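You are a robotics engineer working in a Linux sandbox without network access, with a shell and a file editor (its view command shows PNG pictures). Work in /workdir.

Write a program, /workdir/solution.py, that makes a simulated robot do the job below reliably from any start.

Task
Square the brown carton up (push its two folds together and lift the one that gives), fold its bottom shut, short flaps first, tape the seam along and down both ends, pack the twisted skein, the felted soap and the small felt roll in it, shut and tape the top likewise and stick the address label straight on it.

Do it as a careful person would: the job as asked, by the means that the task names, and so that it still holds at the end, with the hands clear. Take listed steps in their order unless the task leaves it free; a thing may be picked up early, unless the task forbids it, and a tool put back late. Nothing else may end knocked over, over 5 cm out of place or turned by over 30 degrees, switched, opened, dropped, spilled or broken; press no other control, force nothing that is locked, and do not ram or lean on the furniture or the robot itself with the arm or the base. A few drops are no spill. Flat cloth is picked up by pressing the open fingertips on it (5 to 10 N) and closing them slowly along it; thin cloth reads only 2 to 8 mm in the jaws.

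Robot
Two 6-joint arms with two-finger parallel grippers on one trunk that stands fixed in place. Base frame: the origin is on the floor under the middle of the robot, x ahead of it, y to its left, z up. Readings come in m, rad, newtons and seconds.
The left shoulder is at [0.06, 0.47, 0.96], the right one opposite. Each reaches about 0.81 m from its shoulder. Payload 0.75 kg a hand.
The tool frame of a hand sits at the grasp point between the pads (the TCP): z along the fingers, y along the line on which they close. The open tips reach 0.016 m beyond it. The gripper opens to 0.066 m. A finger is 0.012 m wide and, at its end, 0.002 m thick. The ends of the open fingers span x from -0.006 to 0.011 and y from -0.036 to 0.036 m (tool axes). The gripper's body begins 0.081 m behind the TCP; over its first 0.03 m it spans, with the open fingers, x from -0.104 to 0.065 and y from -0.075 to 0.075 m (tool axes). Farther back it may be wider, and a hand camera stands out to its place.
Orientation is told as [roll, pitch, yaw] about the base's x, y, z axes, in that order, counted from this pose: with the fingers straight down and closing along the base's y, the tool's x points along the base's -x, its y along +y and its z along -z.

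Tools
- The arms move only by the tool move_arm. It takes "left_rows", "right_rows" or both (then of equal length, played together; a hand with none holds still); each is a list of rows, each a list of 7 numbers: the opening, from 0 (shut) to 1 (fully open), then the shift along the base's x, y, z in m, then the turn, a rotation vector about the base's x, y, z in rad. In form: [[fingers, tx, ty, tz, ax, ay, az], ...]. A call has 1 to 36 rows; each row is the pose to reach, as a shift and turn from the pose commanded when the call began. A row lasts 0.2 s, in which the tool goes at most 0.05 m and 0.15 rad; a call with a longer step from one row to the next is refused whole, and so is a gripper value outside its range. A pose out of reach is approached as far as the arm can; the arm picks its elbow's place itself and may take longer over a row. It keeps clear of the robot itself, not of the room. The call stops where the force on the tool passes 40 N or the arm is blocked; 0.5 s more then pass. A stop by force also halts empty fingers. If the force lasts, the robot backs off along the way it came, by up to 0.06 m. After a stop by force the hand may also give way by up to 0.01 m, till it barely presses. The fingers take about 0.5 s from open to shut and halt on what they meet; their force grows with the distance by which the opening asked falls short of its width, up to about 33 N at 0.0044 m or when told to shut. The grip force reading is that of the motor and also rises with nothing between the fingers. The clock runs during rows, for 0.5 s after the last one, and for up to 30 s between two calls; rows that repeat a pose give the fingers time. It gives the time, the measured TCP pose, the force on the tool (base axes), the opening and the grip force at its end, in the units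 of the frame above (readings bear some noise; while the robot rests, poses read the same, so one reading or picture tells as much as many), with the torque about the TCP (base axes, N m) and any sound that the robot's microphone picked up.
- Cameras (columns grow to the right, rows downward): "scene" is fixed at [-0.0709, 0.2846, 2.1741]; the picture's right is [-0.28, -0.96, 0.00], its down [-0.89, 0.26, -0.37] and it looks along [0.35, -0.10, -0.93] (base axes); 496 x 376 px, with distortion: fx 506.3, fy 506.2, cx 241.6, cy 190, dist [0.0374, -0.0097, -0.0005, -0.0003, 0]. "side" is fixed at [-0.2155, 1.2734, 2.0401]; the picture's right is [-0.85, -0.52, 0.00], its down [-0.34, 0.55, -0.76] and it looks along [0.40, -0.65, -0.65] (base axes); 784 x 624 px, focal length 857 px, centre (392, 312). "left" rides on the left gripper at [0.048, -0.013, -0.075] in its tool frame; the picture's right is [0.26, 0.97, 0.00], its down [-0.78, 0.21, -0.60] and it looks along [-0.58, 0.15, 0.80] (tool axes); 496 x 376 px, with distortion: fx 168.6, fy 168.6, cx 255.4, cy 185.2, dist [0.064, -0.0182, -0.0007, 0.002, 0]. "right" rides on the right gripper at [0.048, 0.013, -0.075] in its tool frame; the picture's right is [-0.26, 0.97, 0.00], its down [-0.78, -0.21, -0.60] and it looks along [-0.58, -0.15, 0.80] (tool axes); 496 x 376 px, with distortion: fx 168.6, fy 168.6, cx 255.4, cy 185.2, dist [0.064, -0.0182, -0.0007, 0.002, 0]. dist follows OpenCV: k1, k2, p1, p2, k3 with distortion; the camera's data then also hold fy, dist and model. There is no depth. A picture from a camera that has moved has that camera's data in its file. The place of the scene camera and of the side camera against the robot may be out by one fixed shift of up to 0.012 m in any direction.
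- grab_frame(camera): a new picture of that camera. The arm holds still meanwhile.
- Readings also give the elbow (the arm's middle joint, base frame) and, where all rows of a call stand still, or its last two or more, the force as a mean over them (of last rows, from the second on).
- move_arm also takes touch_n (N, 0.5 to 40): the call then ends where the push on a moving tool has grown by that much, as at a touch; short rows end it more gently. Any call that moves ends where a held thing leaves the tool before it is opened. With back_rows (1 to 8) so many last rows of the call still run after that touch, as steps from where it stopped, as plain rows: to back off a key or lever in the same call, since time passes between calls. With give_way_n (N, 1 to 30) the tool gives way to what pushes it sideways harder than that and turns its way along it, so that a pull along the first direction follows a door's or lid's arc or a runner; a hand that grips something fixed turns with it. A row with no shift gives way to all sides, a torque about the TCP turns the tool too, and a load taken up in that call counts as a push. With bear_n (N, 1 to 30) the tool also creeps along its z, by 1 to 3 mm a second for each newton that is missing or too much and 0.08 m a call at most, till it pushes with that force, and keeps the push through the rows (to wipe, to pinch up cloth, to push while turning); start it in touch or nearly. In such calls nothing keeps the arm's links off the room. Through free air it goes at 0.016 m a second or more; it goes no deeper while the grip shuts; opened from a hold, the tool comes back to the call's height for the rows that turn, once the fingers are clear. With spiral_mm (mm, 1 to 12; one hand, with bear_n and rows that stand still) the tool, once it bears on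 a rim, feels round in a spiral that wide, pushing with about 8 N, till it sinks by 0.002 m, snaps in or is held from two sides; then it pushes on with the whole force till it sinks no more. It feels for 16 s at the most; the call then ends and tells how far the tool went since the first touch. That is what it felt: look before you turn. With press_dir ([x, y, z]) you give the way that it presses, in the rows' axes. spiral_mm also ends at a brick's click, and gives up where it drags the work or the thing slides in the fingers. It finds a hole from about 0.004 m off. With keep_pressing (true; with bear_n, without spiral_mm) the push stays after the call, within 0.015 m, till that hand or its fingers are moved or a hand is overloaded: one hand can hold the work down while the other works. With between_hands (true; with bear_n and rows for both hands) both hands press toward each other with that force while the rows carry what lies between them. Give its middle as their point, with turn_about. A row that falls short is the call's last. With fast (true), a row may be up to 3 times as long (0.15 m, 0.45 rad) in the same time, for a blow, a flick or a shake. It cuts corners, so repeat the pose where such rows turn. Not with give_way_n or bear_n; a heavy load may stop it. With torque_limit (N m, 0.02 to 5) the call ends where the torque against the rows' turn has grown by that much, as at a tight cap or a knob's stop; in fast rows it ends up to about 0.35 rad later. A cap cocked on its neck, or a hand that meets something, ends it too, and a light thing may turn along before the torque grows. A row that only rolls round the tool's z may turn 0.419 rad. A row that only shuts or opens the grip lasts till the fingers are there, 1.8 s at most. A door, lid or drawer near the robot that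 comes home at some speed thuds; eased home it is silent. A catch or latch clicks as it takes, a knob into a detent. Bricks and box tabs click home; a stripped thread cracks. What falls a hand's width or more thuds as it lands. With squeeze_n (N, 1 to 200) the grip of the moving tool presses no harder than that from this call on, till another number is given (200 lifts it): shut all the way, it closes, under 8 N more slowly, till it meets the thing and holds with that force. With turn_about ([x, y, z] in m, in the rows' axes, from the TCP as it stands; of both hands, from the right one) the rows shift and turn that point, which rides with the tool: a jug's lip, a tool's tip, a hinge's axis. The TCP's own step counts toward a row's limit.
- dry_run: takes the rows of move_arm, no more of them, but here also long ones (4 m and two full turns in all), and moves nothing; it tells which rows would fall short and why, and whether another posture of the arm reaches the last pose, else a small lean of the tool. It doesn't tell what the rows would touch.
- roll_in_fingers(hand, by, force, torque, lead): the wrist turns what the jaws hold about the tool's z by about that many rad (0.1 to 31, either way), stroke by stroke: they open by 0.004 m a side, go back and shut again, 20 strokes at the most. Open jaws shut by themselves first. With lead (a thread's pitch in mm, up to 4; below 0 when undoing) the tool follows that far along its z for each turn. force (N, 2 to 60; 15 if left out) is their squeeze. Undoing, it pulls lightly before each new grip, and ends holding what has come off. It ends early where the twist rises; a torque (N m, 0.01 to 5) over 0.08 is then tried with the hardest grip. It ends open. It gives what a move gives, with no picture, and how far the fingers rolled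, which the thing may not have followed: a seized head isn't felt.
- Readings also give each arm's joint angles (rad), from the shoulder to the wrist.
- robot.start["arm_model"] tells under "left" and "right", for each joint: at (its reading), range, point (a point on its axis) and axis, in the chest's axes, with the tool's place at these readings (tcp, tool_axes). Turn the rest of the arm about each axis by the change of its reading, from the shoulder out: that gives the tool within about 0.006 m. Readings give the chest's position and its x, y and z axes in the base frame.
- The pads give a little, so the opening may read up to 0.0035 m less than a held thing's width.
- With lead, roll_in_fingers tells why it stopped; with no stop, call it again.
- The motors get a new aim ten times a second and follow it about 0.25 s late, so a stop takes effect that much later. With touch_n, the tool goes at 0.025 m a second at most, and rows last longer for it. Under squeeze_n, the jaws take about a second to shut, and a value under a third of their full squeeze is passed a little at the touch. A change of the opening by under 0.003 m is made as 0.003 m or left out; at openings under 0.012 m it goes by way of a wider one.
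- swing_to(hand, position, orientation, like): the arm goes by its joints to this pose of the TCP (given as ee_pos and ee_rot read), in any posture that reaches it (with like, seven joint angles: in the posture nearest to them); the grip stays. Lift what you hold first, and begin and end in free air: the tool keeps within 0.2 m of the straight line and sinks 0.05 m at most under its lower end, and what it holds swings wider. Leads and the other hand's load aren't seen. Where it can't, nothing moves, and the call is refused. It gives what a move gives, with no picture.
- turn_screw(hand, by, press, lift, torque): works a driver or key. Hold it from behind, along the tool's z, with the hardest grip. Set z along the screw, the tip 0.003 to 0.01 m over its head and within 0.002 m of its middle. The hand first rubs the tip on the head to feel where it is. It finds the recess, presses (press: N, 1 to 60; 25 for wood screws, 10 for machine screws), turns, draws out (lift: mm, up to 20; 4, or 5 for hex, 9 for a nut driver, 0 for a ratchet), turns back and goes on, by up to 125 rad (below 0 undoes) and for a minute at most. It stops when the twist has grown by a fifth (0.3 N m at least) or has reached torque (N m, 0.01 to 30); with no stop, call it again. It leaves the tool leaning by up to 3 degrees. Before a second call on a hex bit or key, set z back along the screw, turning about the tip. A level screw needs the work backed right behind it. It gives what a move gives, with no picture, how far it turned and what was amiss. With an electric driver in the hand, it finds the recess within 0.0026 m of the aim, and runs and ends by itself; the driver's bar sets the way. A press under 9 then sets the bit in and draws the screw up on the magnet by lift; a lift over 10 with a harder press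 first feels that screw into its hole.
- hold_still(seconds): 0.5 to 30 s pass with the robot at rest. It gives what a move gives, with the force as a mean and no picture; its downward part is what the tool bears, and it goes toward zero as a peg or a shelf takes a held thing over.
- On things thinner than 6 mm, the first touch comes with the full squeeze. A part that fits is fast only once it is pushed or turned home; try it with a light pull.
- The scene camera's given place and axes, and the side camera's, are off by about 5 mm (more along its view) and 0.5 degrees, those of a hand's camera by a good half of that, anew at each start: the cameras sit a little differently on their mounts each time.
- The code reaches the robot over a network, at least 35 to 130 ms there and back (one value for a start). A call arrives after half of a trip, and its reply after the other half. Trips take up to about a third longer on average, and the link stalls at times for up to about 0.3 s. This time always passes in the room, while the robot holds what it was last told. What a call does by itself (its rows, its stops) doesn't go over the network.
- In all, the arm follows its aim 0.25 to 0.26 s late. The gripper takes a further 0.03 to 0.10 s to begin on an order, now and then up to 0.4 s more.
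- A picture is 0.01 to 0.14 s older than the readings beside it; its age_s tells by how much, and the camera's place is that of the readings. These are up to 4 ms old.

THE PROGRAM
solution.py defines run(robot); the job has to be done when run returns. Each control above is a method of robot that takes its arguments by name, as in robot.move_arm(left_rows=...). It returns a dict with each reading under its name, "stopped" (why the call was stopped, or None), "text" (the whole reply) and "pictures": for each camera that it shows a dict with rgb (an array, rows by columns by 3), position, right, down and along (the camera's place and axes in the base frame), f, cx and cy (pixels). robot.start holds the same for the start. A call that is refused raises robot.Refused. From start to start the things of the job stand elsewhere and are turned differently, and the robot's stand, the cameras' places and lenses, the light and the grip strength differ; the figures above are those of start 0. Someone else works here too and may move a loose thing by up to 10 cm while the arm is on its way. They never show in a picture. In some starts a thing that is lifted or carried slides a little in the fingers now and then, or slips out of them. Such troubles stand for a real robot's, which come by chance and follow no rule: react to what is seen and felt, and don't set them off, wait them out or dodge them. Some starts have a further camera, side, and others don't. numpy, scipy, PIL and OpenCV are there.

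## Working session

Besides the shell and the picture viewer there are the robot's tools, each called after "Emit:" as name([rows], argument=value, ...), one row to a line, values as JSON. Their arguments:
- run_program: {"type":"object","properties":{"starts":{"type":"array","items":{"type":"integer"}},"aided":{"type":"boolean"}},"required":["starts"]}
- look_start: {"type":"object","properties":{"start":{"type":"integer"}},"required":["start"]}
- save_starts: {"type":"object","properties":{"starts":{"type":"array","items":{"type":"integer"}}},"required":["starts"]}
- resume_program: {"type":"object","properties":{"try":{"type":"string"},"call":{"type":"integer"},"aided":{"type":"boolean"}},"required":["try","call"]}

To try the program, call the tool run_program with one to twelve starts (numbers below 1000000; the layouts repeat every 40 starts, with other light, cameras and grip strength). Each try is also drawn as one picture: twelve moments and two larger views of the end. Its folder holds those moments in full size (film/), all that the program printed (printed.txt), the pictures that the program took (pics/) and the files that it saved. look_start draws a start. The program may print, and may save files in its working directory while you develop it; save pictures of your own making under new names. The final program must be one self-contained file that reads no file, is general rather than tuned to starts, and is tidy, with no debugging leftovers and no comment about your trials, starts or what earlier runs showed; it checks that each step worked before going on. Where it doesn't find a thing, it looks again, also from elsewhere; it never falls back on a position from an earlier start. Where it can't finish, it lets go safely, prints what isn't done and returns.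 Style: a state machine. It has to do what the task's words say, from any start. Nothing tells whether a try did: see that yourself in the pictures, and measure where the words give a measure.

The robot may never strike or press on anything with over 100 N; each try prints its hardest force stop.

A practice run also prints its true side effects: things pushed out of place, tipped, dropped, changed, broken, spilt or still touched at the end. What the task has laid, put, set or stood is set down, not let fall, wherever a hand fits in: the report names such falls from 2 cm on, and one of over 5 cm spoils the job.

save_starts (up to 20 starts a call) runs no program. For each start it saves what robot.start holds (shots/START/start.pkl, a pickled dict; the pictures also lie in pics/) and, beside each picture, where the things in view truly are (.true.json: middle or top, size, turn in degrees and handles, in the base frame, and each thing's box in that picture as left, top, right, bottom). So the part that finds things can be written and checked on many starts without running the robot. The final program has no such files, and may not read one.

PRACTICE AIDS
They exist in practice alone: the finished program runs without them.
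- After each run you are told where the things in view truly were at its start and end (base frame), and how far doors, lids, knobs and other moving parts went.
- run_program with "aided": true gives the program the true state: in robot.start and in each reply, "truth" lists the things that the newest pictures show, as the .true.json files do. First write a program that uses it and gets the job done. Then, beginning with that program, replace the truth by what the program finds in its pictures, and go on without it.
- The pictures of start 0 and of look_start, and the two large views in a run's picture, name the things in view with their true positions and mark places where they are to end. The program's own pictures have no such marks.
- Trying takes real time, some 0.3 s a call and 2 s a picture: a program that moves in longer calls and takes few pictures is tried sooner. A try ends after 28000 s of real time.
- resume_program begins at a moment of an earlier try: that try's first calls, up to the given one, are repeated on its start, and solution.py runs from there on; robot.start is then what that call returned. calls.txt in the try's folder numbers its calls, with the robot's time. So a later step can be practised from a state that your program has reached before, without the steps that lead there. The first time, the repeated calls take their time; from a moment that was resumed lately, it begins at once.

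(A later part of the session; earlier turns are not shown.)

Emit:
run_program(starts=[227,228,229,230,231,232,234,235,236,279])

```text
start 227: the program ran to its end; ended at 936 s after 547 calls; force stops 0; side effects: none; picture: runs/193_start227/film.png
truly, at the start (base frame, m): brown carton middle [0.43, 0.114, 0.742], turned -87.0 degrees; twisted skein middle [0.331, 0.393, 0.758], turned -89.0 degrees; brown carton inside top [0.386, 0.112, 0.813], turned -87.0 degrees; felted soap middle [0.467, 0.287, 0.756], turned 104.0 degrees; small felt roll middle [0.447, 0.415, 0.759], turned 168.0 degrees; address label middle [0.547, -0.437, 0.815], turned -70.0 degrees; brown carton left bottom flap middle [0.346, 0.145, 0.748], turned to 0.0 degrees (shut 90.0, open 0.0); brown carton back bottom flap middle [0.351, -0.03, 0.751], turned to 0.0 degrees (shut 90.0, open 0.0); brown carton left wall middle [0.429, 0.149, 0.748], turned to 2.0 degrees (shut 90.0, open 0.0); brown carton front bottom flap middle [0.344, 0.11, 0.742], turned to 0.0 degrees (shut 90.0, open 0.0); brown carton back wall middle [0.437, -0.026, 0.751], turned to 178.0 degrees (shut 90.0, open 0.0); brown carton left top flap middle [0.511, 0.153, 0.748], turned to 0.0 degrees (shut 90.0, open 0.0); leaflet middle [0.669, 0.326, 0.887], turned -95.0 degrees; brown carton front top flap middle [0.517, 0.118, 0.742], turned to 0.0 degrees (shut 90.0, open 0.0); brown carton back top flap middle [0.523, -0.022, 0.751], turned to 0.0 degrees (shut 90.0, open 0.0); teal tape gun middle [0.502, -0.232, 0.769], turned -6.0 degrees
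truly, at the end (base frame, m): brown carton middle [0.362, -0.052, 0.792], turned 153.0 degrees; twisted skein middle [0.347, -0.018, 0.766], turned -29.0 degrees; brown carton inside top [0.395, 0.011, 0.748], turned 153.0 degrees; felted soap middle [0.389, 0.056, 0.762], turned 151.0 degrees; small felt roll middle [0.358, 0.019, 0.778], turned 151.0 degrees; address label middle [0.387, -0.011, 0.845], turned 63.0 degrees; brown carton front top flap middle [0.378, -0.02, 0.843], turned to 90.3 degrees (shut 90.0, open 0.0); brown carton right top flap middle [0.33, 0.047, 0.839], turned to 90.0 degrees (shut 90.0, open 0.0); brown carton back top flap middle [0.406, 0.047, 0.843], turned to 90.3 degrees (shut 90.0, open 0.0); brown carton left top flap middle [0.455, -0.021, 0.839], turned to 90.0 degrees (shut 90.0, open 0.0); brown carton back wall middle [0.422, 0.078, 0.792], turned to 92.7 degrees (shut 90.0, open 0.0); brown carton right wall middle [0.297, 0.062, 0.792], turned to 87.3 degrees (shut 90.0, open 0.0); brown carton left wall middle [0.487, -0.036, 0.792], turned to 87.3 degrees (shut 90.0, open 0.0); brown carton front bottom flap middle [0.378, -0.021, 0.742], turned to 90.0 degrees (shut 90.0, open 0.0); teal tape gun middle [0.5, -0.242, 0.769], turned -4.0 degrees; brown carton back bottom flap middle [0.406, 0.047, 0.742], turned to 90.0 degrees (shut 90.0, open 0.0)
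truly, parts that move: brown carton left bottom flap turns from 90 (shut) to 0 (open) degrees: 0 at the start, -2.1 to 108.2 on the way, 89.7 at the end; brown carton back bottom flap turns from 90 (shut) to 0 (open) degrees: 0 at the start, -1.4 to 90.3 on the way, 90 at the end; brown carton left wall turns from 90 (shut) to 0 (open) degrees: 2 at the start, 2 to 135 on the way, 87.3 at the end; brown carton front bottom flap turns from 90 (shut) to 0 (open) degrees: 0 at the start, -4.2 to 90.5 on the way, 90 at the end; brown carton back wall turns from 90 (shut) to 0 (open) degrees: 178 at the start, 45 to 178 on the way, 92.7 at the end; brown carton left top flap turns from 90 (shut) to 0 (open) degrees: 0 at the start, -2.5 to 160.9 on the way, 90 at the end; brown carton front top flap turns from 90 (shut) to 0 (open) degrees: 0 at the start, -38.7 to 90.4 on the way, 90.3 at the end; brown carton back top flap turns from 90 (shut) to 0 (open) degrees: 0 at the start, -36.2 to 90.3 on the way, 90.3 at the end

start 228: the program ran to its end; ended at 934 s after 534 calls; force stops 0; side effects: none; picture: runs/193_start228/film.png
truly, at the start (base frame, m): brown carton middle [0.426, 0.064, 0.742], turned -96.0 degrees; twisted skein middle [0.351, 0.282, 0.758], turned -62.0 degrees; brown carton inside top [0.382, 0.068, 0.813], turned -96.0 degrees; felted soap middle [0.456, 0.373, 0.756], turned 89.0 degrees; small felt roll middle [0.561, 0.293, 0.759], turned -107.0 degrees; address label middle [0.505, -0.526, 0.815], turned -79.0 degrees; brown carton back bottom flap middle [0.326, -0.067, 0.751], turned to 0.0 degrees (shut 90.0, open 0.0); brown carton left bottom flap middle [0.347, 0.107, 0.748], turned to 0.0 degrees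 (shut 90.0, open 0.0); brown carton left wall middle [0.429, 0.099, 0.748], turned to 2.0 degrees (shut 90.0, open 0.0); brown carton back wall middle [0.412, -0.075, 0.751], turned to 178.0 degrees (shut 90.0, open 0.0); brown carton front bottom flap middle [0.34, 0.072, 0.742], turned to 0.0 degrees (shut 90.0, open 0.0); leaflet middle [0.684, 0.197, 0.887], turned -91.0 degrees; brown carton left top flap middle [0.511, 0.091, 0.748], turned to 0.0 degrees (shut 90.0, open 0.0); brown carton front top flap middle [0.512, 0.056, 0.742], turned to 0.0 degrees (shut 90.0, open 0.0); brown carton back top flap middle [0.498, -0.084, 0.751], turned to 0.0 degrees (shut 90.0, open 0.0); bobbin winder plug middle [0.802, 0.26, 0.995], turned 90.0 degrees
truly, at the end (base frame, m): brown carton middle [0.363, -0.055, 0.792], turned 151.0 degrees; twisted skein middle [0.349, -0.021, 0.766], turned -28.0 degrees; brown carton inside top [0.398, 0.008, 0.748], turned 151.0 degrees; felted soap middle [0.394, 0.052, 0.762], turned 148.0 degrees; small felt roll middle [0.361, 0.016, 0.777], turned 151.0 degrees; address label middle [0.392, -0.016, 0.845], turned 61.0 degrees; brown carton front top flap middle [0.38, -0.023, 0.843], turned to 90.3 degrees (shut 90.0, open 0.0); brown carton right top flap middle [0.334, 0.046, 0.839], turned to 90.0 degrees (shut 90.0, open 0.0); brown carton back top flap middle [0.41, 0.043, 0.843], turned to 90.3 degrees (shut 90.0, open 0.0); brown carton left top flap middle [0.457, -0.026, 0.839], turned to 90.3 degrees (shut 90.0, open 0.0); brown carton right wall middle [0.302, 0.062, 0.792], turned to 87.4 degrees (shut 90.0, open 0.0); brown carton back wall middle [0.428, 0.074, 0.792], turned to 92.6 degrees (shut 90.0,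 open 0.0); brown carton left wall middle [0.489, -0.042, 0.792], turned to 87.4 degrees (shut 90.0, open 0.0); brown carton front bottom flap middle [0.38, -0.024, 0.742], turned to 90.0 degrees (shut 90.0, open 0.0); brown carton back bottom flap middle [0.41, 0.043, 0.742], turned to 90.0 degrees (shut 90.0, open 0.0); brown carton left bottom flap middle [0.457, -0.026, 0.745], turned to 89.7 degrees (shut 90.0, open 0.0)
truly, parts that move: brown carton back bottom flap turns from 90 (shut) to 0 (open) degrees: 0 at the start, 0 to 90.4 on the way, 90 at the end; brown carton left bottom flap turns from 90 (shut) to 0 (open) degrees: 0 at the start, -2.2 to 109.1 on the way, 89.7 at the end; brown carton left wall turns from 90 (shut) to 0 (open) degrees: 2 at the start, 2 to 135 on the way, 87.4 at the end; brown carton back wall turns from 90 (shut) to 0 (open) degrees: 178 at the start, 45 to 178 on the way, 92.6 at the end; brown carton front bottom flap turns from 90 (shut) to 0 (open) degrees: 0 at the start, -4.6 to 90.5 on the way, 90 at the end; brown carton left top flap turns from 90 (shut) to 0 (open) degrees: 0 at the start, -1.5 to 161.2 on the way, 90.3 at the end; brown carton front top flap turns from 90 (shut) to 0 (open) degrees: 0 at the start, -37.6 to 90.4 on the way, 90.3 at the end; brown carton back top flap turns from 90 (shut) to 0 (open) degrees: 0 at the start, -36.3 to 90.4 on the way, 90.3 at the end

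start 229: the program ran to its end; ended at 962 s after 537 calls; force stops 0; side effects: none; picture: runs/193_start229/film.png
truly, at the start (base frame, m): brown carton middle [0.415, 0.16, 0.742], turned -90.0 degrees; twisted skein middle [0.29, 0.398, 0.758], turned -61.0 degrees; brown carton inside top [0.37, 0.16, 0.813], turned -90.0 degrees; felted soap middle [0.423, 0.394, 0.756], turned -96.0 degrees; small felt roll middle [0.418, 0.529, 0.759], turned 55.0 degrees; address label middle [0.445, -0.36, 0.815], turned -90.0 degrees; brown carton back bottom flap middle [0.329, 0.02, 0.751], turned to 0.0 degrees (shut 90.0, open 0.0); brown carton back wall middle [0.415, 0.02, 0.751], turned to 178.0 degrees (shut 90.0, open 0.0); brown carton front bottom flap middle [0.329, 0.16, 0.742], turned to 0.0 degrees (shut 90.0, open 0.0); brown carton left bottom flap middle [0.333, 0.195, 0.748], turned to 0.0 degrees (shut 90.0, open 0.0); brown carton back top flap middle [0.501, 0.02, 0.751], turned to 0.0 degrees (shut 90.0, open 0.0); brown carton left wall middle [0.415, 0.195, 0.748], turned to 2.0 degrees (shut 90.0, open 0.0); teal tape gun middle [0.439, -0.193, 0.769], turned 6.0 degrees; brown carton front top flap middle [0.501, 0.16, 0.742], turned to 0.0 degrees (shut 90.0, open 0.0); brown carton left top flap middle [0.497, 0.195, 0.748], turned to 0.0 degrees (shut 90.0, open 0.0); leaflet middle [0.634, 0.37, 0.887], turned -90.0 degrees
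truly, at the end (base frame, m): brown carton middle [0.354, -0.055, 0.792], turned 153.0 degrees; twisted skein middle [0.342, -0.018, 0.766], turned 155.0 degrees; brown carton inside top [0.387, 0.008, 0.748], turned 153.0 degrees; felted soap middle [0.38, 0.049, 0.762], turned -28.0 degrees; small felt roll middle [0.355, 0.017, 0.788], turned 155.0 degrees; address label middle [0.373, -0.007, 0.845], turned -118.0 degrees; brown carton front top flap middle [0.371, -0.024, 0.843], turned to 90.3 degrees (shut 90.0, open 0.0); brown carton right top flap middle [0.322, 0.044, 0.839], turned to 90.0 degrees (shut 90.0, open 0.0); brown carton back top flap middle [0.399, 0.043, 0.843], turned to 90.3 degrees (shut 90.0, open 0.0); brown carton left top flap middle [0.447, -0.024, 0.839], turned to 90.1 degrees (shut 90.0, open 0.0); brown carton back wall middle [0.415, 0.075, 0.792], turned to 92.5 degrees (shut 90.0, open 0.0); brown carton right wall middle [0.29, 0.059, 0.792], turned to 87.5 degrees (shut 90.0, open 0.0); teal tape gun middle [0.442, -0.201, 0.769], turned 7.0 degrees; brown carton left wall middle [0.48, -0.039, 0.792], turned to 87.5 degrees (shut 90.0, open 0.0); brown carton front bottom flap middle [0.371, -0.024, 0.742], turned to 90.0 degrees (shut 90.0, open 0.0); brown carton back bottom flap middle [0.399, 0.043, 0.742], turned to 90.0 degrees (shut 90.0, open 0.0)
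truly, parts that move: brown carton back bottom flap turns from 90 (shut) to 0 (open) degrees: 0 at the start, 0 to 90.4 on the way, 90 at the end; brown carton back wall turns from 90 (shut) to 0 (open) degrees: 178 at the start, 45 to 178 on the way, 92.5 at the end; brown carton front bottom flap turns from 90 (shut) to 0 (open) degrees: 0 at the start, -4.7 to 90.7 on the way, 90 at the end; brown carton left bottom flap turns from 90 (shut) to 0 (open) degrees: 0 at the start, -2.5 to 104.1 on the way, 89.7 at the end; brown carton back top flap turns from 90 (shut) to 0 (open) degrees: 0 at the start, -36 to 90.4 on the way, 90.3 at the end; brown carton left wall turns from 90 (shut) to 0 (open) degrees: 2 at the start, 2 to 135 on the way, 87.5 at the end; brown carton front top flap turns from 90 (shut) to 0 (open) degrees: 0 at the start, -39.5 to 90.4 on the way, 90.3 at the end; brown carton left top flap turns from 90 (shut) to 0 (open) degrees: 0 at the start, -1.5 to 161.2 on the way, 90.1 at the end

start 230: the program ran to its end; ended at 956 s after 535 calls; force stops 0; side effects: none; picture: runs/193_start230/film.png
truly, at the start (base frame, m): brown carton middle [0.416, 0.094, 0.742], turned -80.0 degrees; twisted skein middle [0.403, 0.4, 0.758], turned 98.0 degrees; brown carton inside top [0.372, 0.086, 0.813], turned -80.0 degrees; felted soap middle [0.512, 0.278, 0.756], turned -65.0 degrees; small felt roll middle [0.521, 0.459, 0.759], turned 50.0 degrees; address label middle [0.472, -0.412, 0.815], turned -104.0 degrees; brown carton back bottom flap middle [0.355, -0.059, 0.751], turned to 0.0 degrees (shut 90.0, open 0.0); brown carton back wall middle [0.44, -0.044, 0.751], turned to 178.0 degrees (shut 90.0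, open 0.0); brown carton right wall middle [0.447, -0.078, 0.744], turned to 2.0 degrees (shut 90.0, open 0.0); brown carton front bottom flap middle [0.331, 0.079, 0.742], turned to 0.0 degrees (shut 90.0, open 0.0); brown carton left bottom flap middle [0.328, 0.114, 0.748], turned to 0.0 degrees (shut 90.0, open 0.0); brown carton left wall middle [0.409, 0.129, 0.748], turned to 2.0 degrees (shut 90.0, open 0.0); brown carton back top flap middle [0.525, -0.028, 0.751], turned to 0.0 degrees (shut 90.0, open 0.0); brown carton front top flap middle [0.5, 0.109, 0.742], turned to 0.0 degrees (shut 90.0, open 0.0); leaflet middle [0.681, 0.33, 0.887], turned -90.0 degrees; brown carton left top flap middle [0.49, 0.143, 0.748], turned to 0.0 degrees (shut 90.0, open 0.0)
truly, at the end (base frame, m): brown carton middle [0.353, -0.05, 0.792], turned 154.0 degrees; twisted skein middle [0.336, -0.019, 0.766], turned 154.0 degrees; brown carton inside top [0.384, 0.015, 0.748], turned 154.0 degrees; felted soap middle [0.378, 0.057, 0.762], turned -29.0 degrees; small felt roll middle [0.346, 0.02, 0.775], turned 154.0 degrees; address label middle [0.365, 0.0, 0.845], turned -116.0 degrees; brown carton front top flap middle [0.368, -0.018, 0.843], turned to 90.3 degrees (shut 90.0, open 0.0); brown carton right top flap middle [0.318, 0.048, 0.839], turned to 90.0 degrees (shut 90.0, open 0.0); brown carton back top flap middle [0.395, 0.049, 0.843], turned to 90.3 degrees (shut 90.0, open 0.0); brown carton left top flap middle [0.445, -0.016, 0.839], turned to 90.0 degrees (shut 90.0, open 0.0); brown carton back wall middle [0.411, 0.081, 0.792], turned to 92.1 degrees (shut 90.0, open 0.0); brown carton right wall middle [0.286, 0.062, 0.792], turned to 87.9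 degrees (shut 90.0, open 0.0); brown carton left wall middle [0.478, -0.031, 0.792], turned to 87.9 degrees (shut 90.0, open 0.0); brown carton front bottom flap middle [0.368, -0.018, 0.742], turned to 90.0 degrees (shut 90.0, open 0.0); brown carton back bottom flap middle [0.395, 0.049, 0.742], turned to 90.0 degrees (shut 90.0, open 0.0); teal tape gun middle [0.509, -0.231, 0.769], turned 10.0 degrees
truly, parts that move: brown carton back bottom flap turns from 90 (shut) to 0 (open) degrees: 0 at the start, 0 to 90.4 on the way, 90 at the end; brown carton back wall turns from 90 (shut) to 0 (open) degrees: 178 at the start, 45 to 178 on the way, 92.1 at the end; brown carton right wall turns from 90 (shut) to 0 (open) degrees: 2 at the start, 2 to 135 on the way, 87.9 at the end; brown carton front bottom flap turns from 90 (shut) to 0 (open) degrees: 0 at the start, -4.7 to 90.6 on the way, 90 at the end; brown carton left bottom flap turns from 90 (shut) to 0 (open) degrees: 0 at the start, -2.7 to 104.9 on the way, 89.7 at the end; brown carton left wall turns from 90 (shut) to 0 (open) degrees: 2 at the start, 2 to 135 on the way, 87.9 at the end; brown carton back top flap turns from 90 (shut) to 0 (open) degrees: 0 at the start, -37.1 to 90.4 on the way, 90.3 at the end; brown carton front top flap turns from 90 (shut) to 0 (open) degrees: 0 at the start, -39.5 to 90.4 on the way, 90.3 at the end

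start 231: the program ran to its end; ended at 942 s after 553 calls; force stops 0; side effects: none; picture: runs/193_start231/film.png
truly, at the start (base frame, m): brown carton middle [0.501, 0.022, 0.742], turned -105.0 degrees; twisted skein middle [0.59, 0.404, 0.758], turned 76.0 degrees; brown carton inside top [0.458, 0.034, 0.813], turned -105.0 degrees; felted soap middle [0.539, 0.253, 0.756], turned 11.0 degrees; small felt roll middle [0.401, 0.349, 0.759], turned -88.0 degrees; address label middle [0.63, -0.465, 0.815], turned -110.0 degrees; brown carton back bottom flap middle [0.382, -0.09, 0.751], turned to 0.0 degrees (shut 90.0, open 0.0); brown carton back wall middle [0.465, -0.113, 0.751], turned to 178.0 degrees (shut 90.0, open 0.0); brown carton front bottom flap middle [0.418, 0.045, 0.742], turned to 0.0 degrees (shut 90.0, open 0.0); brown carton left bottom flap middle [0.431, 0.078, 0.748], turned to 0.0 degrees (shut 90.0, open 0.0); brown carton back top flap middle [0.548, -0.136, 0.751], turned to 0.0 degrees (shut 90.0, open 0.0); leaflet middle [0.722, 0.301, 0.887], turned -92.0 degrees; brown carton left wall middle [0.511, 0.056, 0.748], turned to 2.0 degrees (shut 90.0, open 0.0); brown carton front top flap middle [0.585, 0.0, 0.742], turned to 0.0 degrees (shut 90.0, open 0.0); brown carton left top flap middle [0.59, 0.034, 0.748], turned to 0.0 degrees (shut 90.0, open 0.0); teal tape gun middle [0.589, -0.26, 0.769], turned 4.0 degrees
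truly, at the end (base frame, m): brown carton middle [0.38, -0.067, 0.792], turned 148.0 degrees; twisted skein middle [0.37, -0.028, 0.766], turned 152.0 degrees; brown carton inside top [0.418, -0.006, 0.748], turned 148.0 degrees; felted soap middle [0.413, 0.037, 0.762], turned 144.0 degrees; small felt roll middle [0.38, 0.008, 0.786], turned -29.0 degrees; address label middle [0.398, -0.024, 0.845], turned -123.0 degrees; brown carton front top flap middle [0.399, -0.036, 0.843], turned to 90.3 degrees (shut 90.0, open 0.0); brown carton right top flap middle [0.356, 0.034, 0.839], turned to 90.0 degrees (shut 90.0, open 0.0); brown carton back top flap middle [0.432, 0.028, 0.843], turned to 90.3 degrees (shut 90.0, open 0.0); brown carton left top flap middle [0.476, -0.043, 0.839], turned to 90.9 degrees (shut 90.0, open 0.0); brown carton right wall middle [0.325, 0.052, 0.792], turned to 87.7 degrees (shut 90.0, open 0.0); brown carton back wall middle [0.451, 0.058, 0.792], turned to 92.3 degrees (shut 90.0, open 0.0); brown carton left wall middle [0.507, -0.06, 0.792], turned to 87.7 degrees (shut 90.0, open 0.0); brown carton front bottom flap middle [0.399, -0.036, 0.742], turned to 90.0 degrees (shut 90.0, open 0.0); brown carton back bottom flap middle [0.432, 0.028, 0.742], turned to 90.0 degrees (shut 90.0, open 0.0); brown carton left bottom flap middle [0.476, -0.043, 0.745], turned to 89.7 degrees (shut 90.0, open 0.0)
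truly, parts that move: brown carton back bottom flap turns from 90 (shut) to 0 (open) degrees: 0 at the start, 0 to 90.3 on the way, 90 at the end; brown carton back wall turns from 90 (shut) to 0 (open) degrees: 178 at the start, 45 to 178 on the way, 92.3 at the end; brown carton front bottom flap turns from 90 (shut) to 0 (open) degrees: 0 at the start, -4.8 to 90.5 on the way, 90 at the end; brown carton left bottom flap turns from 90 (shut) to 0 (open) degrees: 0 at the start, -2.1 to 101 on the way, 89.7 at the end; brown carton back top flap turns from 90 (shut) to 0 (open) degrees: 0 at the start, -35.8 to 90.4 on the way, 90.3 at the end; brown carton left wall turns from 90 (shut) to 0 (open) degrees: 2 at the start, 2 to 135 on the way, 87.7 at the end; brown carton front top flap turns from 90 (shut) to 0 (open) degrees: 0 at the start, -39.4 to 90.4 on the way, 90.3 at the end; brown carton left top flap turns from 90 (shut) to 0 (open) degrees: 0 at the start, -2.7 to 163.9 on the way, 90.9 at the end

start 232: the program ran to its end; ended at 965 s after 568 calls; force stops 0; side effects: none; picture: runs/193_start232/film.png
truly, at the start (base frame, m): twisted skein middle [0.351, 0.413, 0.758], turned 79.0 degrees; brown carton inside top [0.42, 0.11, 0.813], turned -90.0 degrees; felted soap middle [0.461, 0.316, 0.756], turned -11.0 degrees; small felt roll middle [0.465, 0.459, 0.759], turned -75.0 degrees; address label middle [0.495, -0.41, 0.815], turned -90.0 degrees; brown carton back bottom flap middle [0.379, -0.03, 0.751], turned to 0.0 degrees (shut 90.0, open 0.0); brown carton back wall middle [0.465, -0.03, 0.751], turned to 178.0 degrees (shut 90.0, open 0.0); brown carton front bottom flap middle [0.379, 0.11, 0.742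], turned to 0.0 degrees (shut 90.0, open 0.0); brown carton left bottom flap middle [0.383, 0.145, 0.748], turned to 0.0 degrees (shut 90.0, open 0.0); brown carton back top flap middle [0.551, -0.03, 0.751], turned to 0.0 degrees (shut 90.0, open 0.0); teal tape gun middle [0.489, -0.244, 0.769], turned 6.0 degrees; brown carton left wall middle [0.465, 0.145, 0.748], turned to 2.0 degrees (shut 90.0, open 0.0); brown carton front top flap middle [0.551, 0.11, 0.742], turned to 0.0 degrees (shut 90.0, open 0.0); leaflet middle [0.684, 0.32, 0.887], turned -90.0 degrees; brown carton left top flap middle [0.547, 0.145, 0.748], turned to 0.0 degrees (shut 90.0, open 0.0); label feeder middle [0.521, -0.41, 0.777], turned -90.0 degrees
truly, at the end (base frame, m): brown carton middle [0.366, -0.056, 0.792], turned 154.0 degrees; twisted skein middle [0.354, -0.019, 0.766], turned 160.0 degrees; brown carton inside top [0.397, 0.008, 0.748], turned 154.0 degrees; felted soap middle [0.391, 0.049, 0.762], turned 150.0 degrees; small felt roll middle [0.359, 0.019, 0.784], turned -24.0 degrees; address label middle [0.379, -0.012, 0.845], turned -117.0 degrees; brown carton front top flap middle [0.381, -0.024, 0.843], turned to 90.3 degrees (shut 90.0, open 0.0); brown carton right top flap middle [0.331, 0.042, 0.839], turned to 90.0 degrees (shut 90.0, open 0.0); brown carton back top flap middle [0.407, 0.044, 0.843], turned to 90.3 degrees (shut 90.0, open 0.0); brown carton left top flap middle [0.457, -0.023, 0.839], turned to 90.0 degrees (shut 90.0, open 0.0); brown carton back wall middle [0.422, 0.076, 0.792], turned to 92.8 degrees (shut 90.0, open 0.0); brown carton right wall middle [0.298, 0.057, 0.792], turned to 87.2 degrees (shut 90.0, open 0.0); brown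 carton left wall middle [0.49, -0.037, 0.792], turned to 87.2 degrees (shut 90.0, open 0.0); teal tape gun middle [0.487, -0.257, 0.769], turned 5.0 degrees; brown carton front bottom flap middle [0.381, -0.024, 0.742], turned to 90.0 degrees (shut 90.0, open 0.0); brown carton back bottom flap middle [0.407, 0.044, 0.742], turned to 90.0 degrees (shut 90.0, open 0.0)
truly, parts that move: brown carton back bottom flap turns from 90 (shut) to 0 (open) degrees: 0 at the start, 0 to 90.4 on the way, 90 at the end; brown carton back wall turns from 90 (shut) to 0 (open) degrees: 178 at the start, 45 to 178 on the way, 92.8 at the end; brown carton front bottom flap turns from 90 (shut) to 0 (open) degrees: 0 at the start, -4.5 to 90.6 on the way, 90 at the end; brown carton left bottom flap turns from 90 (shut) to 0 (open) degrees: 0 at the start, -2.2 to 107 on the way, 89.7 at the end; brown carton back top flap turns from 90 (shut) to 0 (open) degrees: 0 at the start, -35.4 to 90.3 on the way, 90.3 at the end; brown carton left wall turns from 90 (shut) to 0 (open) degrees: 2 at the start, 2 to 135 on the way, 87.2 at the end; brown carton front top flap turns from 90 (shut) to 0 (open) degrees: 0 at the start, -37.1 to 90.4 on the way, 90.3 at the end; brown carton left top flap turns from 90 (shut) to 0 (open) degrees: 0 at the start, -2.8 to 161.4 on the way, 90 at the end

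start 234: the program ran to its end; ended at 954 s after 548 calls; force stops 0; side effects: none; picture: runs/193_start234/film.png
truly, at the start (base frame, m): brown carton middle [0.46, 0.18, 0.742], turned -92.0 degrees; twisted skein middle [0.441, 0.476, 0.758], turned -12.0 degrees; brown carton inside top [0.416, 0.181, 0.813], turned -92.0 degrees; felted soap middle [0.5, 0.35, 0.756], turned -96.0 degrees; small felt roll middle [0.578, 0.442, 0.759], turned -83.0 degrees; address label middle [0.545, -0.41, 0.815], turned -90.0 degrees; brown carton left bottom flap middle [0.379, 0.217, 0.748], turned to 0.0 degrees (shut 90.0, open 0.0); brown carton back bottom flap middle [0.37, 0.042, 0.751], turned to 0.0 degrees (shut 90.0, open 0.0); brown carton right bottom flap middle [0.373, 0.007, 0.744], turned to -0.0 degrees (shut 90.0, open 0.0); brown carton left wall middle [0.461, 0.215, 0.748], turned to 2.0 degrees (shut 90.0, open 0.0); brown carton front bottom flap middle [0.374, 0.182, 0.742], turned to 0.0 degrees (shut 90.0, open 0.0); brown carton right wall middle [0.456, 0.005, 0.744], turned to 2.0 degrees (shut 90.0, open 0.0); brown carton back wall middle [0.457, 0.04, 0.751], turned to 178.0 degrees (shut 90.0, open 0.0); brown carton left top flap middle [0.544, 0.213, 0.748], turned to 0.0 degrees (shut 90.0, open 0.0); brown carton front top flap middle [0.547, 0.177, 0.742], turned to 0.0 degrees (shut 90.0, open 0.0); brown carton right top flap middle [0.538, 0.003, 0.744], turned to -0.0 degrees (shut 90.0, open 0.0)
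truly, at the end (base frame, m): brown carton middle [0.384, -0.067, 0.792], turned 149.0 degrees; twisted skein middle [0.373, -0.034, 0.766], turned -31.0 degrees; brown carton inside top [0.421, -0.006, 0.748], turned 149.0 degrees; felted soap middle [0.418, 0.039, 0.762], turned -32.0 degrees; small felt roll middle [0.387, 0.003, 0.766], turned -31.0 degrees; address label middle [0.402, -0.02, 0.845], turned -123.0 degrees; brown carton right top flap middle [0.359, 0.035, 0.839], turned to 90.0 degrees (shut 90.0, open 0.0); brown carton front top flap middle [0.403, -0.036, 0.843], turned to 90.3 degrees (shut 90.0, open 0.0); brown carton back top flap middle [0.435, 0.029, 0.843], turned to 90.3 degrees (shut 90.0, open 0.0); brown carton left top flap middle [0.479, -0.042, 0.839], turned to 91.0 degrees (shut 90.0, open 0.0); brown carton right wall middle [0.328, 0.052, 0.792], turned to 87.2 degrees (shut 90.0, open 0.0); brown carton back wall middle [0.453, 0.059, 0.792], turned to 92.8 degrees (shut 90.0, open 0.0); brown carton left wall middle [0.51, -0.059, 0.792], turned to 87.2 degrees (shut 90.0, open 0.0); brown carton right bottom flap middle [0.359, 0.035, 0.745], turned to 89.7 degrees (shut 90.0, open 0.0); brown carton front bottom flap middle [0.403, -0.036, 0.742], turned to 90.0 degrees (shut 90.0, open 0.0); teal tape gun middle [0.536, -0.253, 0.769], turned 9.0 degrees
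truly, parts that move: brown carton left bottom flap turns from 90 (shut) to 0 (open) degrees: 0 at the start, -2.4 to 103.7 on the way, 89.7 at the end; brown carton back bottom flap turns from 90 (shut) to 0 (open) degrees: 0 at the start, 0 to 90.3 on the way, 90 at the end; brown carton right bottom flap turns from 90 (shut) to 0 (open) degrees: -0 at the start, -0 to 160.1 on the way, 89.7 at the end; brown carton left wall turns from 90 (shut) to 0 (open) degrees: 2 at the start, 2 to 135 on the way, 87.2 at the end; brown carton front bottom flap turns from 90 (shut) to 0 (open) degrees: 0 at the start, -4.9 to 90.5 on the way, 90 at the end; brown carton right wall turns from 90 (shut) to 0 (open) degrees: 2 at the start, 2 to 135 on the way, 87.2 at the end; brown carton back wall turns from 90 (shut) to 0 (open) degrees: 178 at the start, 45 to 178 on the way, 92.8 at the end; brown carton left top flap turns from 90 (shut) to 0 (open) degrees: 0 at the start, -2.2 to 162.9 on the way, 91 at the end

start 235: the program ran to its end; ended at 951 s after 538 calls; force stops 0; side effects: none; picture: runs/193_start235/film.png
truly, at the start (base frame, m): brown carton middle [0.415, 0.16, 0.742], turned -90.0 degrees; twisted skein middle [0.315, 0.43, 0.758], turned -86.0 degrees; brown carton inside top [0.37, 0.16, 0.813], turned -90.0 degrees; felted soap middle [0.4, 0.4, 0.756], turned -96.0 degrees; small felt roll middle [0.514, 0.35, 0.759], turned 106.0 degrees; address label middle [0.445, -0.36, 0.815], turned -90.0 degrees; brown carton back bottom flap middle [0.329, 0.02, 0.751], turned to 0.0 degrees (shut 90.0, open 0.0); brown carton back wall middle [0.415, 0.02, 0.751], turned to 178.0 degrees (shut 90.0, open 0.0); brown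 carton back top flap middle [0.501, 0.02, 0.751], turned to 0.0 degrees (shut 90.0, open 0.0); teal tape gun middle [0.439, -0.193, 0.769], turned 6.0 degrees; brown carton front bottom flap middle [0.329, 0.16, 0.742], turned to 0.0 degrees (shut 90.0, open 0.0); brown carton left bottom flap middle [0.333, 0.195, 0.748], turned to 0.0 degrees (shut 90.0, open 0.0); brown carton left wall middle [0.415, 0.195, 0.748], turned to 2.0 degrees (shut 90.0, open 0.0); brown carton front top flap middle [0.501, 0.16, 0.742], turned to 0.0 degrees (shut 90.0, open 0.0); leaflet middle [0.634, 0.37, 0.887], turned -90.0 degrees; brown carton left top flap middle [0.497, 0.195, 0.748], turned to 0.0 degrees (shut 90.0, open 0.0)
truly, at the end (base frame, m): brown carton middle [0.355, -0.054, 0.792], turned 153.0 degrees; twisted skein middle [0.342, -0.016, 0.766], turned -33.0 degrees; brown carton inside top [0.388, 0.01, 0.748], turned 153.0 degrees; felted soap middle [0.381, 0.049, 0.762], turned -27.0 degrees; small felt roll middle [0.355, 0.019, 0.79], turned 152.0 degrees; address label middle [0.374, -0.005, 0.845], turned -117.0 degrees; brown carton front top flap middle [0.371, -0.022, 0.843], turned to 90.3 degrees (shut 90.0, open 0.0); brown carton right top flap middle [0.322, 0.045, 0.839], turned to 89.9 degrees (shut 90.0, open 0.0); brown carton back top flap middle [0.399, 0.044, 0.843], turned to 90.3 degrees (shut 90.0, open 0.0); brown carton left top flap middle [0.448, -0.023, 0.838], turned to 91.6 degrees (shut 90.0, open 0.0); brown carton back wall middle [0.415, 0.076, 0.792], turned to 92.5 degrees (shut 90.0, open 0.0); brown carton right wall middle [0.29, 0.06, 0.792], turned to 87.5 degrees (shut 90.0, open 0.0); teal tape gun middle [0.441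, -0.203, 0.769], turned 8.0 degrees; brown carton left wall middle [0.48, -0.038, 0.792], turned to 87.5 degrees (shut 90.0, open 0.0); brown carton front bottom flap middle [0.371, -0.022, 0.742], turned to 90.0 degrees (shut 90.0, open 0.0); brown carton back bottom flap middle [0.399, 0.044, 0.742], turned to 90.0 degrees (shut 90.0, open 0.0)
truly, parts that move: brown carton back bottom flap turns from 90 (shut) to 0 (open) degrees: 0 at the start, 0 to 90.4 on the way, 90 at the end; brown carton back wall turns from 90 (shut) to 0 (open) degrees: 178 at the start, 45 to 178 on the way, 92.5 at the end; brown carton back top flap turns from 90 (shut) to 0 (open) degrees: 0 at the start, -36.4 to 90.4 on the way, 90.3 at the end; brown carton front bottom flap turns from 90 (shut) to 0 (open) degrees: 0 at the start, -4.4 to 90.4 on the way, 90 at the end; brown carton left bottom flap turns from 90 (shut) to 0 (open) degrees: 0 at the start, -2.1 to 106.5 on the way, 89.7 at the end; brown carton left wall turns from 90 (shut) to 0 (open) degrees: 2 at the start, 2 to 135 on the way, 87.5 at the end; brown carton front top flap turns from 90 (shut) to 0 (open) degrees: 0 at the start, -37.5 to 90.4 on the way, 90.3 at the end; brown carton left top flap turns from 90 (shut) to 0 (open) degrees: 0 at the start, -2.1 to 161 on the way, 91.6 at the end

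start 236: the program ran to its end; ended at 940 s after 534 calls; force stops 0; side effects: none; picture: runs/193_start236/film.png
truly, at the start (base frame, m): brown carton middle [0.419, 0.108, 0.742], turned -90.0 degrees; twisted skein middle [0.37, 0.472, 0.758], turned -126.0 degrees; brown carton inside top [0.374, 0.109, 0.813], turned -90.0 degrees; felted soap middle [0.417, 0.279, 0.756], turned 95.0 degrees; small felt roll middle [0.512, 0.407, 0.759], turned -46.0 degrees; address label middle [0.485, -0.424, 0.815], turned -94.0 degrees; brown carton back bottom flap middle [0.332, -0.031, 0.751], turned to 0.0 degrees (shut 90.0, open 0.0); brown carton back wall middle [0.418, -0.032, 0.751], turned to 178.0 degrees (shut 90.0, open 0.0); brown carton back top flap middle [0.504, -0.032, 0.751], turned to 0.0 degrees (shut 90.0, open 0.0); brown carton front bottom flap middle [0.333, 0.109, 0.742], turned to 0.0 degrees (shut 90.0, open 0.0); brown carton left bottom flap middle [0.337, 0.144, 0.748], turned to 0.0 degrees (shut 90.0, open 0.0); brown carton left wall middle [0.419, 0.143, 0.748], turned to 2.0 degrees (shut 90.0, open 0.0); leaflet middle [0.657, 0.323, 0.887], turned -88.0 degrees; brown carton front top flap middle [0.505, 0.108, 0.742], turned to 0.0 degrees (shut 90.0, open 0.0); brown carton left top flap middle [0.502, 0.143, 0.748], turned to 0.0 degrees (shut 90.0, open 0.0); teal tape gun middle [0.463, -0.277, 0.769], turned 0.0 degrees
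truly, at the end (base frame, m): brown carton middle [0.354, -0.057, 0.792], turned 151.0 degrees; twisted skein middle [0.34, -0.022, 0.766], turned -27.0 degrees; brown carton inside top [0.389, 0.006, 0.748], turned 151.0 degrees; felted soap middle [0.383, 0.045, 0.762], turned 150.0 degrees; small felt roll middle [0.354, 0.012, 0.785], turned -27.0 degrees; address label middle [0.369, -0.008, 0.845], turned -119.0 degrees; brown carton right top flap middle [0.325, 0.043, 0.839], turned to 89.9 degrees (shut 90.0, open 0.0); brown carton front top flap middle [0.371, -0.025, 0.843], turned to 90.3 degrees (shut 90.0, open 0.0); brown carton back top flap middle [0.401, 0.04, 0.843], turned to 90.3 degrees (shut 90.0, open 0.0); brown carton left top flap middle [0.448, -0.028, 0.839], turned to 90.0 degrees (shut 90.0, open 0.0); brown carton right wall middle [0.293, 0.059, 0.792], turned to 87.8 degrees (shut 90.0, open 0.0); brown carton back wall middle [0.419, 0.072, 0.792], turned to 92.2 degrees (shut 90.0, open 0.0); brown carton left wall middle [0.48, -0.044, 0.792], turned to 87.8 degrees (shut 90.0, open 0.0); teal tape gun middle [0.46, -0.285, 0.769], turned -1.0 degrees; brown carton front bottom flap middle [0.371, -0.025, 0.742], turned to 90.0 degrees (shut 90.0, open 0.0); brown carton back bottom flap middle [0.401, 0.04, 0.742], turned to 90.0 degrees (shut 90.0, open 0.0)
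truly, parts that move: brown carton back bottom flap turns from 90 (shut) to 0 (open) degrees: 0 at the start, 0 to 90.3 on the way, 90 at the end; brown carton back wall turns from 90 (shut) to 0 (open) degrees: 178 at the start, 45 to 178 on the way, 92.2 at the end; brown carton back top flap turns from 90 (shut) to 0 (open) degrees: 0 at the start, -36.3 to 90.4 on the way, 90.3 at the end; brown carton front bottom flap turns from 90 (shut) to 0 (open) degrees: 0 at the start, -4.5 to 90.8 on the way, 90 at the end; brown carton left bottom flap turns from 90 (shut) to 0 (open) degrees: 0 at the start, -1.7 to 106.5 on the way, 89.7 at the end; brown carton left wall turns from 90 (shut) to 0 (open) degrees: 2 at the start, 2 to 135 on the way, 87.8 at the end; brown carton front top flap turns from 90 (shut) to 0 (open) degrees: 0 at the start, -39.8 to 90.4 on the way, 90.3 at the end; brown carton left top flap turns from 90 (shut) to 0 (open) degrees: 0 at the start, -2.9 to 160.5 on the way, 90 at the end

start 279: the program ran to its end; ended at 1029 s after 613 calls; force stops 0; side effects: none; picture: runs/193_start279/film.png
truly, at the start (base frame, m): brown carton middle [0.406, 0.053, 0.742], turned -56.0 degrees; twisted skein middle [0.296, 0.317, 0.758], turned -104.0 degrees; brown carton inside top [0.368, 0.028, 0.813], turned -56.0 degrees; felted soap middle [0.416, 0.236, 0.756], turned -125.0 degrees; small felt roll middle [0.421, 0.444, 0.759], turned 57.0 degrees; address label middle [0.359, -0.468, 0.815], turned -77.0 degrees; brown carton back bottom flap middle [0.411, -0.112, 0.751], turned to 0.0 degrees (shut 90.0, open 0.0); brown carton front bottom flap middle [0.334, 0.005, 0.742], turned to 0.0 degrees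 (shut 90.0, open 0.0); brown carton left bottom flap middle [0.317, 0.036, 0.748], turned to 0.0 degrees (shut 90.0, open 0.0); brown carton back wall middle [0.483, -0.064, 0.751], turned to 178.0 degrees (shut 90.0, open 0.0); brown carton left wall middle [0.386, 0.082, 0.748], turned to 2.0 degrees (shut 90.0, open 0.0); leaflet middle [0.63, 0.286, 0.887], turned -88.0 degrees; brown carton back top flap middle [0.555, -0.016, 0.751], turned to 0.0 degrees (shut 90.0, open 0.0); brown carton front top flap middle [0.478, 0.1, 0.742], turned to 0.0 degrees (shut 90.0, open 0.0); brown carton left top flap middle [0.455, 0.128, 0.748], turned to 0.0 degrees (shut 90.0, open 0.0); teal tape gun middle [0.51, -0.267, 0.769], turned 10.0 degrees
truly, at the end (base frame, m): brown carton middle [0.349, -0.038, 0.792], turned 149.0 degrees; twisted skein middle [0.338, -0.007, 0.766], turned -31.0 degrees; felted soap middle [0.383, 0.065, 0.762], turned -32.0 degrees; small felt roll middle [0.351, 0.029, 0.778], turned 149.0 degrees; address label middle [0.375, 0.011, 0.845], turned -122.0 degrees; brown carton right top flap middle [0.322, 0.063, 0.839], turned to 90.0 degrees (shut 90.0, open 0.0); brown carton front top flap middle [0.367, -0.008, 0.843], turned to 90.3 degrees (shut 90.0, open 0.0); brown carton back top flap middle [0.399, 0.057, 0.843], turned to 90.3 degrees (shut 90.0, open 0.0); brown carton left top flap middle [0.443, -0.013, 0.839], turned to 90.0 degrees (shut 90.0, open 0.0); brown carton right wall middle [0.291, 0.08, 0.792], turned to 87.4 degrees (shut 90.0, open 0.0); brown carton back wall middle [0.417, 0.088, 0.792], turned to 92.6 degrees (shut 90.0, open 0.0); brown carton left wall middle [0.475, -0.03, 0.792], turned to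 87.4 degrees (shut 90.0, open 0.0); brown carton front bottom flap middle [0.367, -0.008, 0.742], turned to 90.0 degrees (shut 90.0, open 0.0); brown carton back bottom flap middle [0.399, 0.057, 0.742], turned to 90.0 degrees (shut 90.0, open 0.0); brown carton left bottom flap middle [0.443, -0.013, 0.745], turned to 89.7 degrees (shut 90.0, open 0.0); leaflet middle [0.63, 0.286, 0.887], turned -88.0 degrees
truly, parts that move: brown carton back bottom flap turns from 90 (shut) to 0 (open) degrees: 0 at the start, 0 to 90.3 on the way, 90 at the end; brown carton front bottom flap turns from 90 (shut) to 0 (open) degrees: 0 at the start, -4.4 to 90.5 on the way, 90 at the end; brown carton left bottom flap turns from 90 (shut) to 0 (open) degrees: 0 at the start, -1.8 to 106.6 on the way, 89.7 at the end; brown carton back wall turns from 90 (shut) to 0 (open) degrees: 178 at the start, 45 to 178 on the way, 92.6 at the end; brown carton left wall turns from 90 (shut) to 0 (open) degrees: 2 at the start, 2 to 135 on the way, 87.4 at the end; brown carton back top flap turns from 90 (shut) to 0 (open) degrees: 0 at the start, -36.8 to 90.3 on the way, 90.3 at the end; brown carton front top flap turns from 90 (shut) to 0 (open) degrees: 0 at the start, -37.8 to 90.4 on the way, 90.3 at the end; brown carton left top flap turns from 90 (shut) to 0 (open) degrees: 0 at the start, -1.5 to 159.9 on the way, 90 at the end
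square: stopped in row 8 (right hand): the arm was blocked (hand on something outside); the commanded pose is now the measured one
stick_label: right hand out of reach, approached as far as the arm can: row 10 (row 10: the arm would meet the robot's body; short by 0.005 m and 0.0 rad)
```

```bash
cd /workdir && cat dev/endwalls.py | head -40; python3 dev/endwalls.py tmp/ew1.png 193_start227 193_start228 193_start229 193_start230 193_start231; python3 dev/endwalls.py tmp/ew2.png 193_start232 193_start234 193_start235 193_start236 193_start279; for r in runs/193_*; do echo $r $(wc -c < $r/printed.txt); done
```

```text
import sys,glob,json,re,numpy as np,cv2
rows=[]
for run in sys.argv[2:]:
    P={int(re.findall(r'(\d+)_',f.split('/')[-1])[0]):f for f in glob.glob(f'runs/{run}/pics/*.json') if not f.split('/')[-1].startswith('000')}
    found=[]
    for n in sorted(P):
        if n>60 and 'left' in P[n] and 'right' in P.get(n+1,''):
            l,r=json.load(open(P[n])),json.load(open(P[n+1]))
            d=np.subtract(r['position'],l['position']); az=np.degrees(np.arctan2(d[1],d[0]))
            if abs(d[2])<0.03 and 0.95<l['position'][2]<1.135 and az>-72 and np.linalg.norm(d)>0.33: found.append(n)
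    print(run,found)
    assert found[-1]-found[0]>150; pick=[found[0],[f for f in found if f-found[0]>150][0]]
    tiles=[]
    for tag,n in zip(('bottom','top'),pick):
        for k in (0,1):
            im=cv2.imread(P[n+k][:-4]+'png')[10:190,130:370]; im=cv2.resize(cv2.rotate(im,cv2.ROTATE_180),(360,270),interpolation=cv2.INTER_CUBIC)
            cv2.putText(im,f'{run[-3:]} {tag} {("near","far")[k]}',(4,18),0,0.6,(0,255,255),2); tiles.append(im)
    rows.append(np.hstack(tiles))
cv2.imwrite(sys.argv[1],np.vstack(rows))
193_start227 [242, 527, 530]
193_start228 [228, 512, 515, 539]
193_start229 [235, 516, 519]
193_start230 [234, 516, 519]
193_start231 [248, 530, 533]
193_start232 [250, 544, 547]
193_start234 [244, 527, 530]
193_start235 [234, 518, 521]
193_start236 [239, 519, 522]
193_start279 [309, 587, 590]
runs/193_start227 0
runs/193_start228 0
runs/193_start229 0
runs/193_start230 0
runs/193_start231 0
runs/193_start232 0
runs/193_start234 0
runs/193_start235 0
runs/193_start236 0
runs/193_start279 286
```

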